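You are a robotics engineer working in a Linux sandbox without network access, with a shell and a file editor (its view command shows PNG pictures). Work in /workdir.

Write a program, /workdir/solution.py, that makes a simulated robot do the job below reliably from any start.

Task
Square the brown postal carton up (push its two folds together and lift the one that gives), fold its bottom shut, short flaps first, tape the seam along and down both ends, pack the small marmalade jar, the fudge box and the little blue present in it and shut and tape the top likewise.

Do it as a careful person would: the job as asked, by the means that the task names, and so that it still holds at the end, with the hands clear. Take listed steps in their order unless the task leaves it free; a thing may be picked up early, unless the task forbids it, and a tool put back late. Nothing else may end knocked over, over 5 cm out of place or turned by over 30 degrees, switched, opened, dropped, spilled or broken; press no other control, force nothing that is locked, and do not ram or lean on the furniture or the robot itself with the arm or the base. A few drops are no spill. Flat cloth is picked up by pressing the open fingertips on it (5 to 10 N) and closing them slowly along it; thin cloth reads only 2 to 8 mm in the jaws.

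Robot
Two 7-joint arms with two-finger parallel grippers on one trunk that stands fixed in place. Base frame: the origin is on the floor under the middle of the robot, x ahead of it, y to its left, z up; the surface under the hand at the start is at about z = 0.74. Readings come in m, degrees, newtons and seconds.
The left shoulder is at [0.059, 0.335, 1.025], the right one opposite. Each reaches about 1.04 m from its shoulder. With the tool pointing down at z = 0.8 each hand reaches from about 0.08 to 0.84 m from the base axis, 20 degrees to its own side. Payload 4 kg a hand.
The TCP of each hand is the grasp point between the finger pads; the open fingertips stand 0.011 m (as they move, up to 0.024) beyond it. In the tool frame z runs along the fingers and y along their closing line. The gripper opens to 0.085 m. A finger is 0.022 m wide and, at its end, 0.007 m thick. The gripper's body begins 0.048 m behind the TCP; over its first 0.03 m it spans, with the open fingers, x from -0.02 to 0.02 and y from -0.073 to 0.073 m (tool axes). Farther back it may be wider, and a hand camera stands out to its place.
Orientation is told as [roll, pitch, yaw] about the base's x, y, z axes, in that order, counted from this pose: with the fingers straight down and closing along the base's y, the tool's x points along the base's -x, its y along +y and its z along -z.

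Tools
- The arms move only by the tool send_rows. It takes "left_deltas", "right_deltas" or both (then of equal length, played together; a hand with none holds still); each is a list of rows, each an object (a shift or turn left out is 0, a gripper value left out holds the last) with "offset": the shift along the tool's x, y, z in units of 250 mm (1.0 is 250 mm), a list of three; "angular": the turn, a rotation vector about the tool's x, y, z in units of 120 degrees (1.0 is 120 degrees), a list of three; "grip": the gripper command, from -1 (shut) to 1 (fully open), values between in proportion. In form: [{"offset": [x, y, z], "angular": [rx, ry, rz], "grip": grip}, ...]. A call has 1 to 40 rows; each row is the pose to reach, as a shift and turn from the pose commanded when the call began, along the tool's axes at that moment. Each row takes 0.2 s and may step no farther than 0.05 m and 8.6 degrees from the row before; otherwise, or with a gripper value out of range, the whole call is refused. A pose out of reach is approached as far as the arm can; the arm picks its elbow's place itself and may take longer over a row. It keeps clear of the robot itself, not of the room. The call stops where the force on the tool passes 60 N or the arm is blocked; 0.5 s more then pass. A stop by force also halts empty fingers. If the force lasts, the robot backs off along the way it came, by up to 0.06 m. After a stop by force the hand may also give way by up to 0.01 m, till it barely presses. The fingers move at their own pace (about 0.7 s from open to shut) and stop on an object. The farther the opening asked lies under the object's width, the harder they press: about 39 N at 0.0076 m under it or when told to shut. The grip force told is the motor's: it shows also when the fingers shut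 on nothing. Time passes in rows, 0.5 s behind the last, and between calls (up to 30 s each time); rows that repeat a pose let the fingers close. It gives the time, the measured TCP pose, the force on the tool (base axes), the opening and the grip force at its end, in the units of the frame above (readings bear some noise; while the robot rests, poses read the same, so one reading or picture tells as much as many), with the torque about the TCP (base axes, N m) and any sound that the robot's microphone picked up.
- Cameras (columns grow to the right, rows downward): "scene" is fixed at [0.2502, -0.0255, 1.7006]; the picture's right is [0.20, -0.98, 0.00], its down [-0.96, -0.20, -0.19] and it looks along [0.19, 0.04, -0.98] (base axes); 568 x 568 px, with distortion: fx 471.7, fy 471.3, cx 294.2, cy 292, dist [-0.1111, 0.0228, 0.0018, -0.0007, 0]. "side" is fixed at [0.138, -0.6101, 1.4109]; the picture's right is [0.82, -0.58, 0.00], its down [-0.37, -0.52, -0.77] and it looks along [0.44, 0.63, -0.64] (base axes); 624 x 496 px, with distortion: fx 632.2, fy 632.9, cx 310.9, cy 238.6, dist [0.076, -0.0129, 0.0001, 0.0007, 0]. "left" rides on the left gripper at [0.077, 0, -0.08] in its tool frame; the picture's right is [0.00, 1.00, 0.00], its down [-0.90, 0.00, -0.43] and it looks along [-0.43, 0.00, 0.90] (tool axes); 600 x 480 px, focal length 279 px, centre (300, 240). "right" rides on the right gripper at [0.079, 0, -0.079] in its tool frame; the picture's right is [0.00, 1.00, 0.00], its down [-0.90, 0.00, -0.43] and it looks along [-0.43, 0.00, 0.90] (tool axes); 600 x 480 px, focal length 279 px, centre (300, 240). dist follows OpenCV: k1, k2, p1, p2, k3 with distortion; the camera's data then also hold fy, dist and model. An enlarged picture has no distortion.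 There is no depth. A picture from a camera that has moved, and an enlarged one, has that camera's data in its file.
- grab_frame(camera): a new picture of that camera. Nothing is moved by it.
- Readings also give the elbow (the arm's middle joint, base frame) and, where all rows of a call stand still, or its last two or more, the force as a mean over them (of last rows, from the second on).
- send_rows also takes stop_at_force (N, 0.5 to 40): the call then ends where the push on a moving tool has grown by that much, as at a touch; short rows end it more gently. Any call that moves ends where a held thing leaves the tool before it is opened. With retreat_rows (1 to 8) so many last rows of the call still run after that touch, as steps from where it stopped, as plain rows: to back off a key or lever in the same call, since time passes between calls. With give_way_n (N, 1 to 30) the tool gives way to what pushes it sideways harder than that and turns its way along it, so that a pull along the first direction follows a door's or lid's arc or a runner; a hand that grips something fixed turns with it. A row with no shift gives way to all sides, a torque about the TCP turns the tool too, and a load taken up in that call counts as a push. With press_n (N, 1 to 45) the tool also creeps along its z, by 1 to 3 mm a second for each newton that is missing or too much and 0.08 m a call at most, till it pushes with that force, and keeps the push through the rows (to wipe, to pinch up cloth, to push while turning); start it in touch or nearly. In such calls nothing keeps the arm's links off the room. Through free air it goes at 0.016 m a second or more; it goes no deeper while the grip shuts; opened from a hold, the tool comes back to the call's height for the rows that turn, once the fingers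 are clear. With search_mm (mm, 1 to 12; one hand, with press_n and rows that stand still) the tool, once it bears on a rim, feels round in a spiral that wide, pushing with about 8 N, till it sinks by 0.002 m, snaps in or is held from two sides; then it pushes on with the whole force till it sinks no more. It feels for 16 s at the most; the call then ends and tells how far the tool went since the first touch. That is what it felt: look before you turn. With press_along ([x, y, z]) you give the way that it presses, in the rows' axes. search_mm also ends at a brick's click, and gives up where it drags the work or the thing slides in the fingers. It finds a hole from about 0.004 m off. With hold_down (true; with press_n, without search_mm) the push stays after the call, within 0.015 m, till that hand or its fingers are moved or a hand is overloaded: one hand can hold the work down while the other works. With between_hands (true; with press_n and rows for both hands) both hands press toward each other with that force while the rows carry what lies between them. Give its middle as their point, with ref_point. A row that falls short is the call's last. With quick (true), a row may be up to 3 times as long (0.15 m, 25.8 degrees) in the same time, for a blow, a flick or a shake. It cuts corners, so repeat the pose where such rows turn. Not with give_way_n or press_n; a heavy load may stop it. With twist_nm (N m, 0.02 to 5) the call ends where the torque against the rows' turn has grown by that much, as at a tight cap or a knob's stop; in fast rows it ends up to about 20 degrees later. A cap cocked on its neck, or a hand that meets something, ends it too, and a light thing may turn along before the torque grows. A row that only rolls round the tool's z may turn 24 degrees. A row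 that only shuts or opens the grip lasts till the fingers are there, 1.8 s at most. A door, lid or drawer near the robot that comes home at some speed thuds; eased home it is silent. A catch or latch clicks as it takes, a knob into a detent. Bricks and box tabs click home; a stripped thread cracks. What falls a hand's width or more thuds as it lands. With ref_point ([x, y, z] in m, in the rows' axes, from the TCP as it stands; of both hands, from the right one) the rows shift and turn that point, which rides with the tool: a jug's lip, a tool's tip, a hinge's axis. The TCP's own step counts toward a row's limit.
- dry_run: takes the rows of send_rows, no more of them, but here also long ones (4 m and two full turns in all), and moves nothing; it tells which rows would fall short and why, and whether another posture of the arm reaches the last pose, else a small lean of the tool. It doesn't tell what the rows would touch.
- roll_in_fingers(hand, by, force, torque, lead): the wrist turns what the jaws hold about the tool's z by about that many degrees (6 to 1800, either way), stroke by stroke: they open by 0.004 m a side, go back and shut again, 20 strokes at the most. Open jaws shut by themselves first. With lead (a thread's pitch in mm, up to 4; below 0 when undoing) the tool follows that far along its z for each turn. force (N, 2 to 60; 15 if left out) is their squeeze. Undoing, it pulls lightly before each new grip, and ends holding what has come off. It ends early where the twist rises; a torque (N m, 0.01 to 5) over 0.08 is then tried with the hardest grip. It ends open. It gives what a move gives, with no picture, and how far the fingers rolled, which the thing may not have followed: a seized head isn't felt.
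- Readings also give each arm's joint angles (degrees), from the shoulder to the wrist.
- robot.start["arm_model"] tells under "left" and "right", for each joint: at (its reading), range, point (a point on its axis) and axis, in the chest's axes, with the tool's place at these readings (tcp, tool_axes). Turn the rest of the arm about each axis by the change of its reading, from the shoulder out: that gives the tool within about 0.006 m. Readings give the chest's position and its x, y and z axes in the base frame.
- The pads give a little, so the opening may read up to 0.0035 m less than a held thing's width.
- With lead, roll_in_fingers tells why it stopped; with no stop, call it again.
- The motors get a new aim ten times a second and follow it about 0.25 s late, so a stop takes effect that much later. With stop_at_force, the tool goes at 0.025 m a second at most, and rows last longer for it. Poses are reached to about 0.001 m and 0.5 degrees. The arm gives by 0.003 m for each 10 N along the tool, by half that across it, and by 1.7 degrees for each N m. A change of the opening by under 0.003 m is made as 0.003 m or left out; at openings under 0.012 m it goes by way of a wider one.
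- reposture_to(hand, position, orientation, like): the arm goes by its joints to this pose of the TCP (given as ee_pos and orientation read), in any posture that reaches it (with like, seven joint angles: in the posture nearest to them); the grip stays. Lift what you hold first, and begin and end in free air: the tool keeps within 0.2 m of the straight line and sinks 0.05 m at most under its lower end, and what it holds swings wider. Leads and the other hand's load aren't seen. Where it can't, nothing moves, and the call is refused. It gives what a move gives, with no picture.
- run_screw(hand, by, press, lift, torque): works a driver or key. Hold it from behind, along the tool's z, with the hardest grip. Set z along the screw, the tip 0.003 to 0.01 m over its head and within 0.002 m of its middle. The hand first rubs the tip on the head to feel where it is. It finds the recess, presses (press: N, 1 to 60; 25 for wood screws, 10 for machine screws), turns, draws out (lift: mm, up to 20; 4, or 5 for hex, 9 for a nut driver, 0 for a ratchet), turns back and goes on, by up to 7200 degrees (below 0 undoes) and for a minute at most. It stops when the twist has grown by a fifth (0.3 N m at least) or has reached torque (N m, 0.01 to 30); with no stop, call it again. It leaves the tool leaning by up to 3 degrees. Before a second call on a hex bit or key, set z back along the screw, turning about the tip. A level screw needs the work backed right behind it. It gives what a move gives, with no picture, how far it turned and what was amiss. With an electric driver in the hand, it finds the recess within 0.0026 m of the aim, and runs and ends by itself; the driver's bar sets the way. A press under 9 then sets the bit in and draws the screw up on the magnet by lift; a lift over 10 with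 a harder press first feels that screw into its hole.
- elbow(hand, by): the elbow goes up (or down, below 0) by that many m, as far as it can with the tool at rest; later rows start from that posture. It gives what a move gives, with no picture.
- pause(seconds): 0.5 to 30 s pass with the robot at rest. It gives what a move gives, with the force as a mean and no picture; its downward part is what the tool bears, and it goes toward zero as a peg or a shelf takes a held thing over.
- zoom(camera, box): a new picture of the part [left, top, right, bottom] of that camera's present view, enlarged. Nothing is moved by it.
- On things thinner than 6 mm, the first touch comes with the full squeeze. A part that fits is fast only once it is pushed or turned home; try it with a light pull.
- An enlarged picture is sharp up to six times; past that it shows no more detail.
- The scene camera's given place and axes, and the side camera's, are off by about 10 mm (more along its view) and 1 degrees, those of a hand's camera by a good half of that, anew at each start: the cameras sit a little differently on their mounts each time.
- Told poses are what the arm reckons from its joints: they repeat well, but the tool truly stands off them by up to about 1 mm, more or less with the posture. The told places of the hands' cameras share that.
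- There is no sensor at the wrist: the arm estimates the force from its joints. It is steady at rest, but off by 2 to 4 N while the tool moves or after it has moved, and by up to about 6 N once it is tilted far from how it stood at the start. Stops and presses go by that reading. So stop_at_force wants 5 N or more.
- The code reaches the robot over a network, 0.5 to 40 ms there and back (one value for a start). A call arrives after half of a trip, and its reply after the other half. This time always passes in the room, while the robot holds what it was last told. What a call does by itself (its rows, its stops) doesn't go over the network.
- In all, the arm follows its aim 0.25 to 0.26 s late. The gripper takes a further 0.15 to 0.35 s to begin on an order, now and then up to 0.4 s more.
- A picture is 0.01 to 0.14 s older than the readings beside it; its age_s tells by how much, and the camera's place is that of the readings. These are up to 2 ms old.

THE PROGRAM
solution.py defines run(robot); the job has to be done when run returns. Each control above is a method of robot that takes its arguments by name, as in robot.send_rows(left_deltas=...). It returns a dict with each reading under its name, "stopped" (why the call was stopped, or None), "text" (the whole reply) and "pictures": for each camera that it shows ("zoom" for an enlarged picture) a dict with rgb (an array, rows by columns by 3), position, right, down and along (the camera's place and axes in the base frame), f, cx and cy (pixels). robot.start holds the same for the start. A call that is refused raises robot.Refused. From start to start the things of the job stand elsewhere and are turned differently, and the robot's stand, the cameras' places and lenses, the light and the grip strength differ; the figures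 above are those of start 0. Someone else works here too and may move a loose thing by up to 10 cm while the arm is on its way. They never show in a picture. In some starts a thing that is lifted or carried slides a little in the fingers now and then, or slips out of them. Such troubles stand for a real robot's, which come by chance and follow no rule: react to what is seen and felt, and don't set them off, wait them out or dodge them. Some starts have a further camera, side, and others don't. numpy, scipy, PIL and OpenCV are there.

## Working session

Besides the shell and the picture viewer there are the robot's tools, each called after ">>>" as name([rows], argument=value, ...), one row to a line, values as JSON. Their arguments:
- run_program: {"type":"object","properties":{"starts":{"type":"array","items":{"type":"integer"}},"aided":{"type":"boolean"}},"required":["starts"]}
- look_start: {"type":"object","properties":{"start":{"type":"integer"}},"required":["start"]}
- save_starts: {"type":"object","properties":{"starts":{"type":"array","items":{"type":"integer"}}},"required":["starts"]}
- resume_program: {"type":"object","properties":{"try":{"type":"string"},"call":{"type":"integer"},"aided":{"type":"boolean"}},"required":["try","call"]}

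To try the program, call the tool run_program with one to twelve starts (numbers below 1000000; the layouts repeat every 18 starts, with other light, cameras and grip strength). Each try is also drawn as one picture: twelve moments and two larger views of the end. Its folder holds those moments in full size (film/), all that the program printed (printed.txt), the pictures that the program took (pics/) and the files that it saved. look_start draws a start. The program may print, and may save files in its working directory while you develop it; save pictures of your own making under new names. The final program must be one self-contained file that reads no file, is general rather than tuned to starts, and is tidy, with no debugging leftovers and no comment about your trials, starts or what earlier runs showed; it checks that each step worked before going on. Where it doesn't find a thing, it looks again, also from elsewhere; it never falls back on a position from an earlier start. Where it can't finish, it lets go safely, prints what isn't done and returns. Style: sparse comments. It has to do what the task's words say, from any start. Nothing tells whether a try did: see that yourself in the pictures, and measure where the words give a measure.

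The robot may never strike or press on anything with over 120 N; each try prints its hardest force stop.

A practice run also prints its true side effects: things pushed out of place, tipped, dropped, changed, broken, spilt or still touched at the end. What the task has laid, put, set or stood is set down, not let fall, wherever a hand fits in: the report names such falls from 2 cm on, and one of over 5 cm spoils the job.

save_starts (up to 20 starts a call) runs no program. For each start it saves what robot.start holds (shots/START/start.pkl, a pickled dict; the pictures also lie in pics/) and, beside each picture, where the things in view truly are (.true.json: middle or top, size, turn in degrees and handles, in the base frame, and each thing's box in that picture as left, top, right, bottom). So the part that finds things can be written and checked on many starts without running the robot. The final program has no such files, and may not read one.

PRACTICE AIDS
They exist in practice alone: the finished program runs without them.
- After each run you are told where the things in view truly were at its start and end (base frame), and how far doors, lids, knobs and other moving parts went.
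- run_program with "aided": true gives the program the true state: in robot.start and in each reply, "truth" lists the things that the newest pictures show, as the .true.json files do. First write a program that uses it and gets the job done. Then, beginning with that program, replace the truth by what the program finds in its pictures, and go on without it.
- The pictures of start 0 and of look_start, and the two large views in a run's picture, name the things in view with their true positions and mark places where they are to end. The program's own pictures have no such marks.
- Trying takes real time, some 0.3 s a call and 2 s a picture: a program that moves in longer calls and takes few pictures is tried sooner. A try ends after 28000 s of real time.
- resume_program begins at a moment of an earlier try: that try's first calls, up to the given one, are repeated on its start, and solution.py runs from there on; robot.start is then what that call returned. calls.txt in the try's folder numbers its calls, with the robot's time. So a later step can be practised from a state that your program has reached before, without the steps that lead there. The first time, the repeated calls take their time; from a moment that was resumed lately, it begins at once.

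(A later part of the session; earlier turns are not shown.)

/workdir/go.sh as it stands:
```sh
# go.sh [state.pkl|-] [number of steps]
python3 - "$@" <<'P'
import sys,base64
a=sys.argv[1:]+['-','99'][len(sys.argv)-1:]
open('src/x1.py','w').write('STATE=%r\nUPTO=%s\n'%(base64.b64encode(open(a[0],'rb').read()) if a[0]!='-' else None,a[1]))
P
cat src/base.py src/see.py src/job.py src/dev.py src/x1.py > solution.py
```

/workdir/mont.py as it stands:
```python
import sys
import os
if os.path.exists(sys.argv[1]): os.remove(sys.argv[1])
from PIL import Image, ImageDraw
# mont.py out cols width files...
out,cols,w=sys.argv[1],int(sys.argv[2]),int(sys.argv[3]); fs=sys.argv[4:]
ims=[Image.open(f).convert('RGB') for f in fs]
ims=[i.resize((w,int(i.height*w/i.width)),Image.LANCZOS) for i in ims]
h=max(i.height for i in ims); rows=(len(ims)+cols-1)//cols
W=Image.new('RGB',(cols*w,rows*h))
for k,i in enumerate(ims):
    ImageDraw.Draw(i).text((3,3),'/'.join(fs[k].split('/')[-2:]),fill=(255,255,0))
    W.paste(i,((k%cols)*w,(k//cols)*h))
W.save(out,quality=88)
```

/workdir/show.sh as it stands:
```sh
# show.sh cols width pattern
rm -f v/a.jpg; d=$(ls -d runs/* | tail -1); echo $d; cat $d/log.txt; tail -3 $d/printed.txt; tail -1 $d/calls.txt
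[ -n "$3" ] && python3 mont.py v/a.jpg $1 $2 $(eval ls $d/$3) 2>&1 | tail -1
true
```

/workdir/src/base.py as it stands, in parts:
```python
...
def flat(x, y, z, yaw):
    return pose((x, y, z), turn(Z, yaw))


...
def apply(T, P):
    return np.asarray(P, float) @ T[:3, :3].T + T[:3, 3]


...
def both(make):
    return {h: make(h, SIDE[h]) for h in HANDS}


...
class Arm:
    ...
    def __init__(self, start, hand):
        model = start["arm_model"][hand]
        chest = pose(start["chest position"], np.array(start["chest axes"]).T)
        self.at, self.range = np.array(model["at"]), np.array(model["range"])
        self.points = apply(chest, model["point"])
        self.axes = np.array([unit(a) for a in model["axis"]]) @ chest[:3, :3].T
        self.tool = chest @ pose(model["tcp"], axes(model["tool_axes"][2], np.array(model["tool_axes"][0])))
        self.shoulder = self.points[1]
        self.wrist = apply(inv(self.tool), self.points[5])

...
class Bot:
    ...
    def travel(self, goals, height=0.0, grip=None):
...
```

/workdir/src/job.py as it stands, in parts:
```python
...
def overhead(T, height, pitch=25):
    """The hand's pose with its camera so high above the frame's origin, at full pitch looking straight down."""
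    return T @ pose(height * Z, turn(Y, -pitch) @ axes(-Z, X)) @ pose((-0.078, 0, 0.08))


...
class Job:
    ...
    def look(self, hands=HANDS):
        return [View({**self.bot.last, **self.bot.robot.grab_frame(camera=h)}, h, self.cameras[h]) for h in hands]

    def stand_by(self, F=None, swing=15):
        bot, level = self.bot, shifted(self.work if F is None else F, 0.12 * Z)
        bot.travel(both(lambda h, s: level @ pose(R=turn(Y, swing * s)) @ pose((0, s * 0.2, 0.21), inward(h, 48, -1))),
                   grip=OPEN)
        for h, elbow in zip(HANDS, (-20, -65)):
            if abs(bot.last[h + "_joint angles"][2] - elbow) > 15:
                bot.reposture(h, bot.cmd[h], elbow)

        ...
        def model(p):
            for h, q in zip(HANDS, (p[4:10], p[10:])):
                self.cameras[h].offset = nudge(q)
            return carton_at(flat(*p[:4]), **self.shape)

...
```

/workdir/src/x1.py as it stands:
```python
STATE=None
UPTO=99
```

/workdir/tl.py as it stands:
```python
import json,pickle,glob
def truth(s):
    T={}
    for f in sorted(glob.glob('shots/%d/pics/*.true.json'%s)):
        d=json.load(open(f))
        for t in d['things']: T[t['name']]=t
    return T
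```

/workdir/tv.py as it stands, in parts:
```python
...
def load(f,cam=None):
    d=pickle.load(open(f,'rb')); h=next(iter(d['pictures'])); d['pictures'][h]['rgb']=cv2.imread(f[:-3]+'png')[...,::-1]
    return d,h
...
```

```bash
cd /workdir && sed -n 1,420p src/job.py
```

```text
LYING, BOTTOM_UP, UPRIGHT = LENGTH / 2 + BOARD, HEIGHT / 2 + FLAP, (HEIGHT + BOARD) / 2
WALL, RIM, TAB = LENGTH / 2 + BOARD, LENGTH / 2 - BOARD, 0.054

# The gun's frame has its origin in the roller, x from the handle to the roller and z up as the gun lies.
ROLLER = 0.0115
GUN_SEEN = pose((-0.165, 0.034, -0.029))
GUN_GRIP = pose((-0.178, 0.034, 0.004), axes(-Z, X))
GUN_UPRIGHT = np.c_[-Z, X, -Y]
HUB = vec(-0.106, 0.059, 0.025)

# Each thing's width; where its foot is let go in the carton; and the hand's pose over its foot.
THINGS = {
    "jar": (0.052, pose((-0.038, 0, 2 * BOARD)), pose((0, 0, 0.045), turn(Y, 2) @ axes(-Z, X))),
    "fudge box": (0.047, pose((0.046, 0.037, 2 * BOARD + 0.009), turn(X, 21)),
                  pose((-0.012, 0, 0.03), turn(Y, -24) @ axes(-Z, X))),
    "present": (0.052, pose((0.048, -0.037, 2 * BOARD + 0.009), turn(X, -21)),
                pose((-0.014, 0, 0.032), turn(Y, -24) @ axes(-Z, X))),
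}
HAND_POINTS = np.r_[corners([0], (-0.073, 0.073), [-0.06]), corners((-0.057, 0.091), (-0.017, 0.017), (-0.09, -0.13)),
                    corners((-0.035, 0.07), (-0.035, 0.035), (-0.15, -0.19))]


def overhead(T, height, pitch=25):
    """The hand's pose with its camera so high above the frame's origin, at full pitch looking straight down."""
    return T @ pose(height * Z, turn(Y, -pitch) @ axes(-Z, X)) @ pose((-0.078, 0, 0.08))


def raised(poses, by):
    return {h: shifted(T, by * Z) for h, T in poses.items()}


def nudge(p):
    return pose(p[:3], Rot.from_rotvec(p[3:], degrees=True).as_matrix())


class Job:
    def __init__(self, robot):
        self.bot = Bot(robot)
        self.cameras = {h: Camera(robot.grab_frame(camera=h)["pictures"][h]) for h in HANDS}
        self.table = 0.74
        self.carton = self.work = flat(0.435, -0.175, self.table, 12)
        self.shape = dict(lying=True, shear=88, long=0, short=0, lower=0)
        self.places = {}
        self.gun_grip, self.hub = GUN_GRIP, None

    # Looking

    def look(self, hands=HANDS):
        return [View({**self.bot.last, **self.bot.robot.grab_frame(camera=h)}, h, self.cameras[h]) for h in hands]

    def stand_by(self, F=None, swing=15):
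        bot, level = self.bot, shifted(self.work if F is None else F, 0.12 * Z)
        bot.travel(both(lambda h, s: level @ pose(R=turn(Y, swing * s)) @ pose((0, s * 0.2, 0.21), inward(h, 48, -1))),
                   grip=OPEN)
        for h, elbow in zip(HANDS, (-20, -65)):
            if abs(bot.last[h + "_joint angles"][2] - elbow) > 15:
                bot.reposture(h, bot.cmd[h], elbow)

    def survey(self):
        """Views the table from three sides, finds everything, and calibrates the hand cameras on the carton's edges."""
        def model(p):
            for h, q in zip(HANDS, (p[4:10], p[10:])):
                self.cameras[h].offset = nudge(q)
            return carton_at(flat(*p[:4]), **self.shape)

        for x, y in ((0.4, -0.2), (0.36, 0), (0.44, -0.3)):
            self.bot.travel(both(lambda h, s: overhead(flat(x, y + 0.2 * s, self.table, 180 + 15 * s), 0.42, 12)), grip=OPEN)
            views = self.look()
            F = find(views, "carton", vec(0.45, y, self.table), 0.3)[0]
            x, y = np.clip(F[:2, 3], (0.42, -0.26), (0.48, 0))
            self.stand_by(flat(x, y, self.table, 0))
            views += self.look()
            self.bot.travel(both(lambda h, s: overhead(flat(x, y + 0.21 * s, self.table, 0), 0.44)))
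            views += self.look()
            F = find(views, "carton", F[:3, 3], 0.15)[0]
            p, share = fit_outline(views, "brown", model, np.r_[F[:3, 3], yaw_of(F), np.zeros(12)],
                                   vec(0.02, 0.02, 0.005, 3, *([0.004] * 3 + [0.4] * 3) * 2))
            log("survey", share, p)
            if share > 0.75:
                break
            model(np.zeros(16))
        else:
            raise Trouble("no flat carton was found")
        self.table, self.carton = p[2], flat(*p[:4])
        for name in ("gun", *THINGS):
            self.places[name] = find(views, name, vec(0.45, -0.5 if name == "gun" else 0.15, self.table), 0.3)[0]
        self.choose_work_place(views)

    def choose_work_place(self, views):
        """The spot within both arms' easy reach at which the carton stands on the table and clear of the tray."""
        middle, step = vec(0.45, -0.18, self.table), 0.005
        pale, brown, red = (from_above(views, c, middle, 0.25, step) for c in ("pale", "brown", "red"))

        def cost(F):
            P = apply(inv(F), grid(0.25, step) + middle)
            return (100 * red[oblong(P, 0.145, 0.095) < 0].mean() + gap(F, self.work)[0]
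                    + ramp(pale + brown, 0.5, 0.3)[oblong(P, 0.12, 0.08) < 0].mean())

        self.work = min((flat(x, y, self.table, 12) for x, y in corners(
            np.arange(0.435, 0.471, step), np.arange(-0.2, -0.174, step))), key=cost)
        log("work", self.work[:2, 3], cost(self.work))

    def fit_carton(self, views):
        shape, give = self.shape, 0.01 if self.shape["shear"] > 80 else 1

        def fit(F):
            return fit_outline(views, "brown", lambda p: carton_at(
                flat(p[0], p[1], self.table, p[2]), **{**shape, "shear": p[3], "long": p[4]}),
                vec(*F[:2, 3], yaw_of(F), shape["shear"], shape["long"]),
                vec(0.02, 0.02, 5, 8 * give, (15 if shape["long"] > 20 else 2) * give))

        p, share = fit(self.carton)
        if share < 0.7:
            p, share = max((p, share), fit(search_carton(views, self.carton, shape)), key=lambda result: result[1])
        fitted(self, p, share)
        if share > 0.55:
            self.carton = flat(p[0], p[1], self.table, p[2])
            shape.update(shear=p[3], long=p[4])
        return share > 0.55

    def locate(self, **shape):
        """Stands back and finds the carton, which must by now have this shape."""
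        self.shape.update(shape)
        for swing in (15, -5, 25):
            self.stand_by(swing=swing)
            if self.fit_carton(self.look()):
                return
        raise Trouble("the carton does not look as it should")

    def clearance(self, T):
        P = apply(inv(self.carton) @ T, HAND_POINTS)
        return np.maximum(oblong(P, WALL, WIDTH / 2 + BOARD), P[:, 2] - HEIGHT - FLAP - BOARD).min()

    def close_look(self, h, name, grasp, high):
        """Hovers over the thing until it is seen to lie still there. Returns its frame, turned to suit the hand."""
        bot, T, period = self.bot, self.places[name], LOOKS[name][1]
        lookouts = [flat(x, SIDE[h] * y - 0.2, self.table, 0) for x, y in ((0.45, 0.35), (0.55, 0.25), (0.45, 0.5), (0.42, 0.15))]

        def ease(T):
            fit = min(bot.route(h, goal, high)[0] for goal in (T @ grasp, overhead(T, 0.26)))
            return min(fit, 30) + 2000 * min(self.clearance(T @ grasp), 0.02)

        for _ in range(8):
            T = max((T @ flat(0, 0, 0, a) for a in range(0, 360, max(period, 45))), key=ease)
            goal = bot.arms[h].within_reach(overhead(T, 0.26))
            bot.travel({h: goal}, high if np.any(np.greater(gap(bot.cmd[h], goal), (0.03, 20))) else 0, grip=OPEN)
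            seen, score = find(self.look([h]), name, T[:3, 3], 0.14)
            spotted(self, name, seen, score, ease(T))
            seen = seen @ flat(0, 0, 0, round(wrap(yaw_of(T) - yaw_of(seen)) / period) * period)
            if score > FOUND and np.all(np.less(gap(seen, T), (0.012, 10))):
                self.places[name] = seen
                return seen
            while score <= FOUND and lookouts:
                bot.travel({h: bot.arms[h].within_reach(overhead(lookouts[0], 0.42))}, high)
                seen, score = find(self.look([h]), name, lookouts.pop(0)[:3, 3], 0.3)
            if score <= FOUND:
                break
            T = seen
        raise Trouble(f"the {name} was not found")

    # Squaring and turning

    def folds(self, long, short, press):
        """The fingertips on the two outer folds, with the lower long and short walls raised by these angles."""
        K = blend(self.carton @ pose((0, (WIDTH - LENGTH) / 2, BOARD)), self.work @ pose((0, WIDTH / 2, BOARD + 0.001)),
                  np.clip((long - 15) / 65, 0, 1))
        left, right = LENGTH * vec(0, cos(long), sin(long)), WIDTH * vec(0, -cos(short), sin(short))
        d = unit(left - right) * press / 2
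        return {"left": K @ tip_at(left - d, inward("left", max(11, short - 26), -1), 0.05, 1),
                "right": K @ tip_at(right + d, inward("right", max(12, long - 36), -1), 0.05, 1)}

    def reach_folds(self):
        """Sets the fingers down beside the folds, and feels the table's height in doing so."""
        bot = self.bot
        for _ in range(5):
            before = self.carton
            bot.travel(raised(self.folds(0, 2, -0.02), 0.08), self.table + 0.2, grip=0.05)
            if not self.fit_carton(self.look()):
                self.locate()
            elif gap(before, self.carton)[0] < 0.01:
                beside = self.folds(0, 2, -0.02)
                if not bot.move(raised(beside, 0.008), 0.005, stop_at_force=12):
                    bot.move(raised(beside, -0.008), 0.001, stop_at_force=7)
                felt = bot.tip("left", -1)[2] - self.table
                log("felt", felt + self.table, bot.force("left"))
                if abs(felt) < 0.005:
                    self.table += felt
                    self.carton, self.work = shifted(self.carton, felt * Z), shifted(self.work, felt * Z)
                    return
        raise Trouble("the fingers find no room beside the folds")

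    def square(self):
        bot, folds = self.bot, self.folds
        for lift in (5, 8, 3.5, 11):
            self.reach_folds()
            bot.move(chain(folds(0, *k) for k in ((2, -0.02), (2, 0.008), (lift, 0.012), (lift, 0.03), (lift + 5, 0.03),
                                                  (18, 0.022), (25, 0.016))), 0.003)
            span = np.linalg.norm(bot.tip("left", 1) - bot.tip("right", 1))
            dbg(self, "25", span)
            if span < 0.355:
                break
            bot.go(chain([folds(0, 2, 0.008), folds(0, 2, -0.02)]), 0.005)
        else:
            raise Trouble("the carton does not open")
        bot.go(chain(folds(a, 25, np.interp(a, [0, 35, 65], [0.016, 0.008, 0.005])) for a in range(10, 81, 10)), 0.01, deg=4)
        # Folded card springs back by about 50 degrees, and less the longer it is held.
        bot.go(chain(folds(80, a, 0.003) for a in (35, 45, 51)), 0.006)
        dbg(self, "over")
        bot.pause(10)
        bot.go(chain([folds(82, a, 0.003) for a in (35, 20, 10)] + [folds(82, 7, -0.002)]), 0.008)
        bot.go({h: [shifted(T, self.work[:3, :3] @ (0, SIDE[h] * y, z)) for y, z in ((0.025, 0), (0.05, 0.06))]
                for h, T in bot.cmd.items()}, 0.006)
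        self.carton = self.work @ pose(0.007 * Y)
        self.locate(shear=4)

    def carry(self, angle, before, after, offset=0.0):
        """Clamps the long walls, the left fingers as a pivot, turns the near end up and sets the carton on the work place."""
        bot, F = self.bot, self.carton

        def clamp(t, lift, out):
            a = angle * t
            level = shifted(blend(F, self.work, t), Z * (before * cos(a) + after * sin(a) + lift))
            middle, reach = turn(Y, a) @ (offset * X), (WIDTH / 2 + BOARD + out) * Y
            return {"left": level @ tip_at(middle + reach, turn(Y, 25) @ inward("left", 52, -1), 0, 1),
                    "right": level @ tip_at(middle - reach, turn(Y, a - angle / 1.8) @ inward("right", 54, -1), OPEN, 1)}

        bot.grip(["left"], 0)
        bot.go(clamp(0, 0.06, 0.04))
        bot.go(clamp(0, 0, 0.02), 0.015)
        bot.go(clamp(0, 0, -0.004), 0.004)
        dbg(self, "clamped")
        bot.go(chain(clamp(t, 0.012, -0.004) for t in np.linspace(0, 1, 10)), 0.015, deg=5)
        bot.go(clamp(1, 0.001, -0.004), 0.003)
        dbg(self, "down")
        bot.go(chain([clamp(1, 0.001, 0.015), clamp(1, 0.06, 0.04)]), 0.008)
        self.carton = self.work

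    def turn_bottom_up(self):
        self.carry(90, LYING, BOTTOM_UP)
        self.locate(lying=False)

    def turn_upright(self):
        self.carry(90, BOTTOM_UP, LYING)
        self.locate(lying=True, long=0, short=0, lower=90)
        self.carry(90, LYING, UPRIGHT, -0.015)
        self.locate(lying=False)

    def middle(self):
        """The frame in the middle of the standing carton, which is first brought back if it has been moved."""
        height = UPRIGHT if self.shape["lower"] else BOTTOM_UP
        if np.any(np.greater(gap(self.carton, self.work), (0.015, 6))):
            self.carry(0, max(height, 0.07), 0)
            self.locate()
        return shifted(self.carton, height * Z)

    # Flaps

    def fold_short(self, angle, seconds):
        bot, F = self.bot, self.middle()

        def fingers(a, off=0.0):
            r, out = np.interp(a, [20, 70], [0.055, 0.042]), BOARD / 2 + off
            x = (LENGTH + BOARD) / 2 - r * sin(a) + out * cos(a)
            z = HEIGHT / 2 - BOARD + r * cos(a) + out * sin(a)
            tilts = {"left": turn(X, -np.interp(a, [30, 100], [22, 10])) @ turn(Y, np.interp(a, [30, 100], [0, 5])),
                     "right": turn(X, -6) @ turn(Y, -np.interp(a, [0, 70, 100, 145], [8, 22, 22, 12]))}
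            return both(lambda h, s: F @ tip_at((s * x, -0.011, z), tilts[h] @ axes(-Z, X), 0,
                                                s * np.interp(a, [70, 90], [-1, 1])))

        bot.travel(raised(fingers(0, 0.02), 0.03), F[2, 3] + 0.2, grip=0)
        bot.go(fingers(0, 0.02), 0.008)
        bot.go(chain(map(fingers, np.linspace(0, angle, 11))), 0.006)
        dbg(self, "short")
        bot.pause(seconds)
        bot.go(chain([fingers(120), fingers(90), fingers(60, 0.005), fingers(50, 0.04)]), 0.012)
        bot.go(raised(bot.cmd, 0.05))
        self.locate(short=85)

    def fold_long(self):
        """False if the flaps jam, as they do on the edge of a short flap that has sprung back too far."""
        bot, F, w = self.bot, self.middle(), 0.07

        def fingers(a, off=0.0):
            r, out = np.interp(a, [40, 70], [0.06, 0.04]), BOARD / 2 + off
            y = (WIDTH + BOARD) / 2 - r * sin(a) + out * cos(a)
            z = HEIGHT / 2 + r * cos(a) + out * sin(a)
            return both(lambda h, s: F @ tip_at((0, s * y, z), inward(h, 40, -1), w, np.interp(a, [45, 55], [1, -1])))

        bot.travel(fingers(0, 0.025), grip=w)
        if bot.move(chain(map(fingers, (0, 15, 30, 45))), 0.005, stop_at_force=28):
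            dbg(self, "jam")
            bot.go(fingers(0, 0.025), 0.01)
            self.locate()
            return False
        bot.go(chain(map(fingers, (55, 65, 75, 90, 96))), 0.006)
        dbg(self, "long")
        bot.pause(6)
        bot.go(chain([fingers(70), fingers(45), fingers(25, 0.01)]), 0.012)
        self.locate(long=52)
        return True

    def fold(self):
        for angle, seconds in ((145, 15), (148, 30), (151, 30)):
            self.fold_short(angle, seconds)
            if self.fold_long():
                return
        raise Trouble("the long flaps jam on the short ones")

    def hold_shut(self, F):
        def fingers(z, w):
            return {"left": F @ tip_at((-0.045, 0, UPRIGHT + z), turn(Z, 60) @ inward("left", 25, -1), w, -1)}

        self.bot.travel(fingers(0.085, 0.07), grip=0.07)
        self.bot.go(fingers(0.025, 0.07), 0.008)
        self.bot.go(fingers(0.012, 0.045), 0.003, grip=0.045)
        self.bot.go(fingers(-0.005, 0.045), 0.004)
        dbg(self, "hold")

    # Taping

    def gun_raised(self, G, t):
        """The hand with the gun tipped up about its nose, which stays on the table lest the gun swing in the fingers."""
        stand = flat(0.46, min(-0.56, self.work[1, 3] - 0.35), G[2, 3] + 0.001, -30)
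        return blend(G, stand, t) @ about(vec(ROLLER, 0, -0.029), Y, 45 * t) @ self.gun_grip

    def gun_ready(self):
        return flat(0.42, self.work[1, 3] - 0.21, self.table + 0.23, -30) @ pose(R=GUN_UPRIGHT) @ GUN_GRIP

    def take_gun(self):
        bot, self.gun_grip = self.bot, GUN_GRIP
        for _ in range(3):
            G = self.close_look("right", "gun", inv(GUN_SEEN) @ GUN_GRIP, self.table + 0.3) @ inv(GUN_SEEN)
            if self.grasp("right", G @ GUN_GRIP, 0.022, 0.06, 0):
                break
        else:
            raise Trouble("the tape gun could not be gripped")
        ring = 0.0355 * np.array([(cos(a), sin(a), 0) for a in range(0, 360, 10)])
        held = bot.measured("right") @ inv(GUN_GRIP)
        p, share = fit_outline(self.look(["right"]), "red", lambda p: apply(held @ nudge(p), [ring]),
                               np.r_[HUB, 0, 0, 0], vec(0.004, 0.004, 0.004, 2, 2, 0.01), (60, 30, 12, 5))
        log("hub", p, share)
        self.hub = apply(nudge(p), ring)
        bot.go({"right": [self.gun_raised(G, t) for t in np.linspace(0, 1, 10)]}, 0.012, deg=3)
        bot.go({"right": shifted(bot.cmd["right"], 0.05 * Z)}, 0.01)
        bot.reposture("right", self.gun_ready(), -50)
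        return G

    def check_gun(self):
        """Sees by the roll's hub how the gun has slid or swung between the fingers."""
        hand, before = self.bot.measured("right"), inv(self.gun_grip)
        p, share = fit_outline(self.look(["right"]), "red", lambda p: apply(hand @ nudge(p) @ before, [self.hub]),
                               np.zeros(6), vec(0.01, 0.001, 0.01, 1, 10, 1), (80, 40, 15, 5))
        log("slid", p, share)
        if share < 0.3:
            raise Trouble("the tape gun has slipped")
        self.gun_grip = inv(nudge(p * (1, 0, 1, 0, 1, 0)) @ before)

    def return_gun(self, G):
        bot = self.bot
        bot.go({"right": self.gun_ready()}, 0.025, deg=4)
        bot.reposture("right", shifted(self.gun_raised(G, 1), 0.05 * Z), 10)
        bot.go({"right": [self.gun_raised(G, t) for t in np.linspace(1, 0, 10)]}, 0.01, deg=3)
        self.release("right", 0.06)
        bot.go({"right": shifted(bot.cmd["right"], 0.12 * Z)}, 0.02)

    def lay_tape(self, F):
        """One strip: up the far wall, along the seam and down the near wall, where it is cut."""
        bot, r, top = self.bot, ROLLER, shifted(F, UPRIGHT * Z)

        def roll(*keys, step=0.004):
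            bot.heard = ""
            bot.go({"right": [top @ pose((x, 0, z), turn(Y, -lean) @ GUN_UPRIGHT) @ self.gun_grip for x, z, lean in keys]},
                   step, deg=2 + 100 * step)
            give = (inv(top) @ bot.measured("right") @ inv(self.gun_grip))[:3, 3] - (keys[-1][0], 0, keys[-1][1])
            dbg(self, np.round(keys[-1], 4).tolist(), give)
            return give

        def meet_wall(s, z, lean):
            for x in s * (WALL + r - np.arange(0.009, 0.02, 0.002)):
                if s * roll((x, z, lean))[0] > 0.0042:
                    break
            return x

        def rest(x, y, z):
            return top @ tip_at((x, y, z), inward("left", 35, -1), 0.03, -1)

        roll((WALL + 0.01, 0.05, -10), (WALL + r + 0.015, 0.02, -16), step=0.025)
        roll((WALL + r + 0.01, -TAB - 0.001, -16), step=0.012)
        self.check_gun()
        x = meet_wall(1, -TAB, -16)
        roll((x, -0.012, -16))
        roll((x + 0.002, 0, -15), (WALL + 0.004, r + 0.001, -14), (RIM, r + 0.003, -10))
        for z in r - np.arange(0.001, 0.012, 0.002):
            give = roll((RIM - 0.008, z, -6))[2]
            if give > 0.003:
                break
        r += z + give - ROLLER - 0.001
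        roll((0.02, r - 0.0025, 5), step=0.006)
        bot.go({"left": shifted(bot.cmd["left"], 0.03 * Z)}, 0.01)
        bot.travel({"left": rest(-0.03, 0.09, 0.03)}, grip=0.03)
        bot.go({"left": [rest(0.04, 0.09, 0.02), rest(0.04, 0.06, 0.01)]})
        bot.go({"left": rest(0.04, 0.06, -0.007)}, 0.004)
        roll((-0.075, r - 0.004, 18), step=0.006)
        roll((-RIM + 0.005, r - 0.007, 40))
        r = ROLLER
        roll((-RIM - 0.01, r - 0.005, 46), (-WALL - 0.016, 0.002, 51), (-WALL - r - 0.012, -0.003, 54),
             (-WALL - r - 0.01, -0.014, 55))
        x = meet_wall(-1, -0.014, 56)
        roll((x, -TAB + 0.002, 56))
        for push, lean in ((0, 38), (0.002, 32), (0.004, 26), (0.007, 20)):
            roll((x - 0.007 + push, -TAB, lean + 10), (x - 0.007 + push, -TAB, lean))
            if "snap" in bot.heard:
                break
        else:
            raise Trouble("the tape was not cut")
        roll((-WALL - 0.04, -0.05, 34), (-WALL - 0.035, 0.04, 20), (-0.05, 0.06, 5), step=0.02)

    def taped(self):
```

```bash
cd /workdir && sed -n 421,900p src/job.py
```

```text
        """Whether tape is seen along the seam and down both end walls."""
        bot, top, views = self.bot, shifted(self.middle(), UPRIGHT * Z), []
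        for at, R in (((0.16, 0.03, 0.06), turn(X, -25) @ axes(-Z, X)),
                      ((-0.16, 0.02, 0.05), turn(X, -10) @ turn(Y, -20) @ axes(-Z, -X))):
            bot.travel({"left": bot.arms["left"].within_reach(top @ pose(at, R))}, top[2, 3] + 0.11)
            views += self.look(["left"])
        bot.go({"left": shifted(bot.cmd["left"], 0.05 * Z)})
        shares = []
        for s, view in zip((1, -1), views):
            for P in (corners([s * WALL], (-0.01, 0.01), np.linspace(-0.038, -0.012, 8)),
                      corners(s * np.linspace(0, 0.095, 12), (-0.01, 0.01), [0])):
                shares.append(1 - sample(view.maps["brown"], view.project(apply(top, [P]))).mean())
        log("taped", np.array(shares))
        return min(shares) > 0.75

    def tape(self):
        bot = self.bot
        for _ in range(3):
            F = self.middle()
            self.hold_shut(F)
            G = self.take_gun()
            self.lay_tape(F)
            self.return_gun(G)
            bot.go({"left": shifted(bot.cmd["left"], 0.05 * Z)})
            self.locate(shear=0, long=88, short=90)
            if self.shape["long"] > 78 and self.taped():
                return self.locate()
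            self.locate()
        raise Trouble("the tape does not hold all along")

    # Packing

    def grasp(self, h, T, width, opening, squeezed):
        bot = self.bot
        bot.go({h: shifted(T, 0.06 * Z)}, 0.02, grip=opening)
        if not bot.move({h: T}, 0.005, stop_at_force=12):
            bot.grip([h], squeezed)
            dbg(self, "grasp", bot.opening(h), bot.last[h + "_finger_force"])
            if abs(bot.opening(h) - width) < 0.004:
                bot.holding[h] = True
                return True
            bot.grip([h], opening)
        bot.go({h: shifted(T, 0.08 * Z)}, 0.015)
        return False

    def release(self, h, opening):
        self.bot.holding[h] = False
        self.bot.grip([h], opening)

    def way_in(self, place, grasp):
        F = self.carton
        return [F @ pose((place[0, 3], 0, z)) @ grasp for z in (0.225, 0.15)] + [shifted(F @ place @ grasp, 0.07 * Z)]

    def pack(self, name):
        bot, high = self.bot, self.table + 0.26
        width, place, grasp = THINGS[name]
        self.middle()
        for _ in range(4):
            T = self.close_look("left", name, grasp, high) @ pose(0.003 * Z) @ grasp
            if self.grasp("left", T, width, width + 0.02, width - 0.006):
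                break
        else:
            raise Trouble(f"the {name} could not be gripped")
        way, goal = self.way_in(place, grasp), self.carton @ place @ grasp
        bot.go({"left": shifted(T, 0.08 * Z)}, 0.015)
        bot.travel({"left": way[0]}, high)
        bot.go({"left": way}, 0.012, deg=5)
        bot.move({"left": shifted(goal, -0.003 * Z)}, 0.004, stop_at_force=8)
        dbg(self, "placed", bot.measured("left")[2, 3] - goal[2, 3])
        self.release("left", width + 0.009)
        bot.go({"left": way[-1]}, 0.008)
        bot.go({"left": way[::-1]}, 0.02, deg=5)
        self.locate()

    def centre_jar(self):
        """Slides the jar up to the boxes: it is too tall to stay where a short flap swings in."""
        bot = self.bot
        width, place, grasp = THINGS["jar"]

        def hand(x, z):
            return {"left": self.carton @ shifted(place, (x, 0, z)) @ grasp}

        bot.travel(hand(0, 0.2), grip=width + 0.012)
        bot.go(hand(0, 0.07), 0.012)
        bot.go(hand(0, 0), 0.004, stop_at_force=10)
        bot.grip(["left"], width - 0.006)
        bot.go(chain([hand(0, 0.003), hand(0.027, 0.003), hand(0.026, -0.002)]), 0.003)
        dbg(self, "jar", bot.opening("left"))
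        bot.grip(["left"], width + 0.008)
        bot.go(hand(0.02, 0.07), 0.008)
        bot.go(hand(0.02, 0.2), 0.02)
        self.look(["left"])
        self.locate()


def run(robot):
    job = Job(Spy(robot))
    steps = [("find the things", job.survey), ("square the carton", job.square),
             ("turn it bottom up", job.turn_bottom_up), ("fold the bottom", job.fold), ("tape the bottom", job.tape),
             ("turn it upright", job.turn_upright),
             *((f"pack the {name}", lambda name=name: job.pack(name)) for name in THINGS),
             ("make room for the flaps", job.centre_jar), ("fold the top", job.fold), ("tape the top", job.tape)]
    steps = resumed(job, steps)
    for k, (name, step) in enumerate(steps):
        mark(job, name)
        try:
            step()
        except (Trouble, robot.Refused) as trouble:
            print(f"Stopped: {trouble}. Not done: {', '.join(name for name, _ in steps[k:])}.")
            return
    print("The carton is packed, and taped shut at the bottom and the top.")
```

```bash
cd /workdir && sh go.sh && python3 -c "import solution" && rm -f log.txt
```

```text
(no output)
```

>>> run_program(starts=[11], aided=true)

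```text
start 11: the program ran to its end; ended at 62 s after 26 calls; force stops 0; side effects: none; picture: runs/049_start11/film.png
truly, at the start (base frame, m): brown postal carton middle [0.4, -0.115, 0.742], turned -90.0 degrees; small marmalade jar middle [0.466, 0.098, 0.772], turned -97.0 degrees; brown postal carton inside top [0.35, -0.115, 0.818], turned -90.0 degrees; fudge box middle [0.387, 0.108, 0.76], turned -94.0 degrees; little blue present middle [0.308, 0.118, 0.762], turned -99.0 degrees; brown postal carton back top flap middle [0.494, -0.265, 0.751], turned to 0.0 degrees (shut 90.0, open 0.0); brown postal carton right top flap middle [0.49, -0.295, 0.744], turned to -0.0 degrees (shut 90.0, open 0.0); brown postal carton back wall middle [0.4, -0.265, 0.751], turned to 178.0 degrees (shut 90.0, open 0.0); brown postal carton right wall middle [0.4, -0.295, 0.744], turned to 2.0 degrees (shut 90.0, open 0.0); red present tray middle [0.387, 0.108, 0.746], turned -97.0 degrees; brown postal carton front top flap middle [0.494, -0.115, 0.742], turned to 0.0 degrees (shut 90.0, open 0.0); brown postal carton left top flap middle [0.49, -0.085, 0.748], turned to 0.0 degrees (shut 90.0, open 0.0); brown postal carton back bottom flap middle [0.306, -0.265, 0.751], turned to 0.0 degrees (shut 90.0, open 0.0); brown postal carton left wall middle [0.4, -0.085, 0.748], turned to 2.0 degrees (shut 90.0, open 0.0); brown postal carton right bottom flap middle [0.31, -0.295, 0.744], turned to -0.0 degrees (shut 90.0, open 0.0); carton leaflet middle [0.76, -0.17, 0.873], turned -90.0 degrees
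truly, at the end (base frame, m): brown postal carton middle [0.414, -0.081, 0.848], turned -78.0 degrees; small marmalade jar middle [0.466, 0.098, 0.772], turned -97.0 degrees; brown postal carton inside top [0.381, -0.166, 0.856], turned -78.0 degrees; fudge box middle [0.387, 0.108, 0.76], turned -94.0 degrees; little blue present middle [0.308, 0.118, 0.762], turned -99.0 degrees; brown postal carton back wall middle [0.446, -0.231, 0.848], turned to 96.4 degrees (shut 90.0, open 0.0); brown postal carton left wall middle [0.428, -0.145, 0.954], turned to 83.6 degrees (shut 90.0, open 0.0); brown postal carton right wall middle [0.432, -0.168, 0.742], turned to 83.6 degrees (shut 90.0, open 0.0); brown postal carton back top flap middle [0.538, -0.212, 0.848], turned to 0.0 degrees (shut 90.0, open 0.0); brown postal carton back bottom flap middle [0.354, -0.251, 0.848], turned to 0.0 degrees (shut 90.0, open 0.0); brown postal carton left top flap middle [0.516, -0.126, 0.954], turned to 0.0 degrees (shut 90.0, open 0.0); brown postal carton left bottom flap middle [0.34, -0.164, 0.954], turned to 0.0 degrees (shut 90.0, open 0.0); brown postal carton right top flap middle [0.52, -0.149, 0.742], turned to 0.0 degrees (shut 90.0, open 0.0); brown postal carton right bottom flap middle [0.344, -0.186, 0.742], turned to 0.0 degrees (shut 90.0, open 0.0); brown postal carton front top flap middle [0.506, -0.062, 0.848], turned to 0.0 degrees (shut 90.0, open 0.0); brown postal carton front bottom flap middle [0.322, -0.101, 0.848], turned to 0.0 degrees (shut 90.0, open 0.0)
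truly, parts that move: brown postal carton back top flap turns from 90 (shut) to 0 (open) degrees: 0 at the start, 0 to 0 on the way, 0 at the end; brown postal carton right top flap turns from 90 (shut) to 0 (open) degrees: -0 at the start, -0 to -0 on the way, 0 at the end; brown postal carton back wall turns from 90 (shut) to 0 (open) degrees: 178 at the start, 47.5 to 178 on the way, 96.4 at the end; brown postal carton right wall turns from 90 (shut) to 0 (open) degrees: 2 at the start, 2 to 132.5 on the way, 83.6 at the end; brown postal carton front top flap turns from 90 (shut) to 0 (open) degrees: 0 at the start, 0 to 0 on the way, 0 at the end; brown postal carton left top flap turns from 90 (shut) to 0 (open) degrees: 0 at the start, 0 to 0 on the way, 0 at the end; brown postal carton back bottom flap turns from 90 (shut) to 0 (open) degrees: 0 at the start, 0 to 0 on the way, 0 at the end; brown postal carton left wall turns from 90 (shut) to 0 (open) degrees: 2 at the start, 2 to 132.5 on the way, 83.6 at the end
Stopped: a pose is out of reach: row 2 (row 2: joint 1, 7 at its end (1 is at the shoulder); short by 0.005 m and 1.0 degrees). Not done: square the carton, turn it bottom up, fold the bottom, tape the bottom, turn it upright, pack the jar, pack the fudge box, pack the present, make room for the flaps, fold the top, tape the top.
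```

```bash
cd /workdir && bash show.sh
```

```text
runs/049_start11
== find the things #2 0.0
survey 0.9487 [0.4008, -0.1898, 0.74, 0.2168, -0.003, -0.0007, 0.0012, 0.3003, 0.1425, 0.2432, -0.0037, -0.0002, -0.0055, 0.222, -0.1989, -0.7777]
work [0.435, -0.175] 0.0
== square the carton #12 12.0
  #15 fit [0.401, -0.188] [0.2, 87.9, 0.0] 0.65 err [1.4 2.3] yaw -90.0 shear 88 
   #17  STOP row 13 (left hand): the force on the tool changed by as much as 
felt 0.7401 [-0.1, -0.9, 3.1]
#18 25 0.3507 C[0.402, -0.113, 0.742] y-90.0 t0 bw=155 FL[-1, 12, 4] FR[2, -14, 2]
#20 over  C[0.415, -0.083, 0.847] y-78.0 t80 bw=48 FL[0, 2, -1] FR[3, -2, -2]
   near limit [('right', [-168, -45, -139, 107, -59, 86, 162])]
   #23  !right hand out of reach, approached as far as the arm can:row 2 (row 2: joint 1, 7 at its end (1 is at the shoulder); short by 0.006 m and 1.0 degrees)
   #24  !right hand out of reach, approached as far as the arm can:row 2 (row 2: joint 1, 7 at its end (1 is at the shoulder); short by 0.006 m and 1.0 degrees)
   #25  !right hand out of reach, approached as far as the arm can:row 2 (row 2: joint 1, 7 at its end (1 is at the shoulder); short by 0.007 m and 1.0 degrees)
   #26  !right hand out of reach, approached as far as the arm can:row 2 (row 2: joint 1, 7 at its end (1 is at the shoulder); short by 0.005 m and 1.0 degrees)
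Stopped: a pose is out of reach: row 2 (row 2: joint 1, 7 at its end (1 is at the shoulder); short by 0.005 m and 1.0 degrees). Not done: square the carton, turn it bottom up, fold the bottom, tape the bottom, turn it upright, pack the jar, pack the fudge box, pack the present, make room for the flaps, fold the top, tape the top.
26 62.1 s send_rows
```

```bash
cd /workdir && cat runs/049_start11/calls.txt | tr '\n' ';'; python3 - <<'P'
import pickle,glob,numpy as np
for f in sorted(glob.glob('runs/049_start11/g*.pkl')):
    d=pickle.load(open(f,'rb'))
    if 'right' in f: print(f[-14:],[np.round(d[h+'_joint angles']).astype(int).tolist() for h in('left','right')],d['left_ee_pos'],d['right_ee_pos'],d['right_elbow'])
d=pickle.load(open('shots/11/start.pkl','rb'))
print(d['arm_model']['right'])
P
grep -n "reposture\|elbow" src/job_v1.py; cat tv.py
```

```text
1 0.1 s grab_frame;2 0.1 s grab_frame;3 2.3 s send_rows;4 2.3 s grab_frame;5 2.4 s grab_frame;6 6.3 s send_rows;7 7.7 s reposture_to;8 7.7 s grab_frame;9 7.8 s grab_frame;10 12.0 s send_rows;11 12.0 s grab_frame;12 12.1 s grab_frame;13 20.1 s send_rows;14 20.1 s grab_frame;15 20.2 s grab_frame;16 24.9 s send_rows;17 28.0 s send_rows;18 34.5 s send_rows;19 40.6 s send_rows;20 43.7 s send_rows;21 54.2 s pause;22 58.3 s send_rows;23 59.2 s send_rows;24 60.2 s send_rows;25 61.2 s send_rows;26 62.1 s send_rows;g002_right.pkl [[3, 14, -27, 89, 7, 78, 150], [-27, 28, -59, 84, 24, 81, 147]] [0.4264, 0.1717, 1.0615] [0.4842, -0.2477, 1.0461] [0.2261, -0.422, 1.4]
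g005_right.pkl [[21, 36, -26, 57, 4, 97, 122], [-44, 31, -54, 75, 20, 97, 157]] [0.4575, 0.0152, 1.0656] [0.4566, -0.4159, 1.0655] [0.2079, -0.4829, 1.3881]
g009_right.pkl [[-3, 29, -22, 88, -43, 69, 85], [-93, 30, -65, 104, -21, 78, 132]] [0.4747, 0.0125, 1.0627] [0.366, -0.3878, 1.063] [0.0389, -0.5341, 1.3922]
g012_right.pkl [[69, 8, 14, 98, 21, 61, -64], [-104, -30, -47, 117, -44, 74, 67]] [0.3826, 0.0221, 1.0747] [0.3833, -0.3981, 1.0744] [0.1041, -0.1228, 1.388]
g015_right.pkl [[32, 32, -7, 108, -9, 34, 59], [-167, -35, -127, 117, -45, 58, 157]] [0.4, 0.0154, 0.8417] [0.4013, -0.3955, 0.847] [0.2952, -0.26, 1.3672]
{'at': [-26.56, 27.59, -58.89, 84.32, 23.6, 81.33, 147.0], 'range': [[-175.0, 175.0], [-126.0, 126.0], [-175.0, 175.0], [2.0, 145.0], [-175.0, 175.0], [-117.0, 117.0], [-175.0, 175.0]], 'point': [[0.06, -0.33, -0.1284], [0.0576, -0.3348, 0.0], [0.1419, -0.3841, 0.1865], [0.2262, -0.4225, 0.3754], [0.3963, -0.3053, 0.3466], [0.484, -0.2482, 0.3307], [0.4839, -0.2479, 0.1632]], 'axis': [[0.0, 0.0, 1.0], [0.4471, 0.8945, 0.0], [-0.4143, 0.2071, -0.8863], [-0.4477, 0.8015, 0.3966], [-0.8295, -0.5378, 0.1505], [-0.5439, 0.8391, 0.0008], [0.0002, -0.0008, 1.0]], 'slides': [False, False, False, False, False, False, False], 'tcp': [0.4839, -0.2478, 0.0212], 'tool_axes': [[-1.0, 0.001, 0.0002], [0.001, 1.0, 0.0008], [-0.0002, 0.0008, -1.0]]}
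27:        for h, elbow in zip(HANDS, (-20, -65)):
28:            if abs(self.bot.last[h + "_joint angles"][2] - elbow) > 15:
29:                self.bot.reposture(h, self.bot.cmd[h], elbow)
148:        bot.reposture("right", self.gun_ready(), -50)
157:        bot.reposture("right", shifted(self.gun_raised(G, 1) @ GUN_GRIP, 0.05 * Z), 10)
import pickle,time
exec(open('src/base.py').read()); exec(open('src/see.py').read())
from tl import truth
NAMES={'jar':'small marmalade jar','fudge box':'fudge box','present':'little blue present','gun':'red tape gun','carton':'brown postal carton'}
def true_pose(T,n):
    t=T[NAMES[n]]; F=flat(*t['centre'][:2],.74,t['yaw'])
    if n=='carton': return F@flat(.075,0,0,90)
    if n=='gun': return F@flat(-.023,-.017,0,0)
    return F
def start_views(s):
    d=pickle.load(open('shots/%d/start.pkl'%s,'rb'))
    return [View(d,h,Camera(d['pictures'][h])) for h in HANDS]
def crop(v,name,T,k=0,size=300):
    rad,_,patches=LOOKS[name]; G=grid(rad,2*rad/size)
    im=np.clip(sample(v.rgb,v.project(apply(T,G+patches[k][1]*Z))),0,255).astype(np.uint8)[...,::-1].copy()
    for c,h,sh in patches:
        m=(sh(G)<0).astype(np.uint8); e=(m-cv2.erode(m,np.ones((3,3))))>0
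        e&=(np.add.outer(np.arange(len(G)),np.arange(len(G)))%6<2); im[e]=(0,255,0)
    return im[:size,:size]
import glob
def load(f,cam=None):
    d=pickle.load(open(f,'rb')); h=next(iter(d['pictures'])); d['pictures'][h]['rgb']=cv2.imread(f[:-3]+'png')[...,::-1]
    return d,h
def draw(v,parts,colour,reach=4):
    im=np.clip(v.rgb,0,255).astype(np.uint8)[...,::-1].copy(); im[v.clear<.5]//=2
    w,n,found,_=v.outline(parts,colour,reach)
    for p in v.project(parts): cv2.polylines(im,[cv2.convexHull((p*16).astype(np.int32))],True,(255,80,0),1,cv2.LINE_AA,4)
    for u in found: cv2.circle(im,tuple(u.round().astype(int).tolist()),1,(0,255,0),-1)
    return im
```

```bash
cd /workdir && python3 - <<'P'
import re
s=open('src/job.py').read()
s=s.replace("""            self.stand_by(flat(x, y, self.table, 0))
            views += self.look()
            self.bot.travel(both(lambda h, s: overhead(flat(x, y + 0.21 * s, self.table, 0), 0.44)))
            views += self.look()
""","""            self.bot.travel(both(lambda h, s: overhead(flat(x + 0.12, y + 0.21 * s, self.table, 0), 0.42, 8)))
            views += self.look()
            self.stand_by(flat(x, y, self.table, 0))
            views += self.look()
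""")
open('src/job.py','w').write(s)
s=open('src/base.py').read()
s=s.replace("""        self.points = apply(chest, model["point"])
""","""        self.range[1, 0] = -10  # leaning farther back, the shoulder flips over
        self.points = apply(chest, model["point"])
""")
open('src/base.py','w').write(s)
P
sh go.sh
```

```text
(no output)
```

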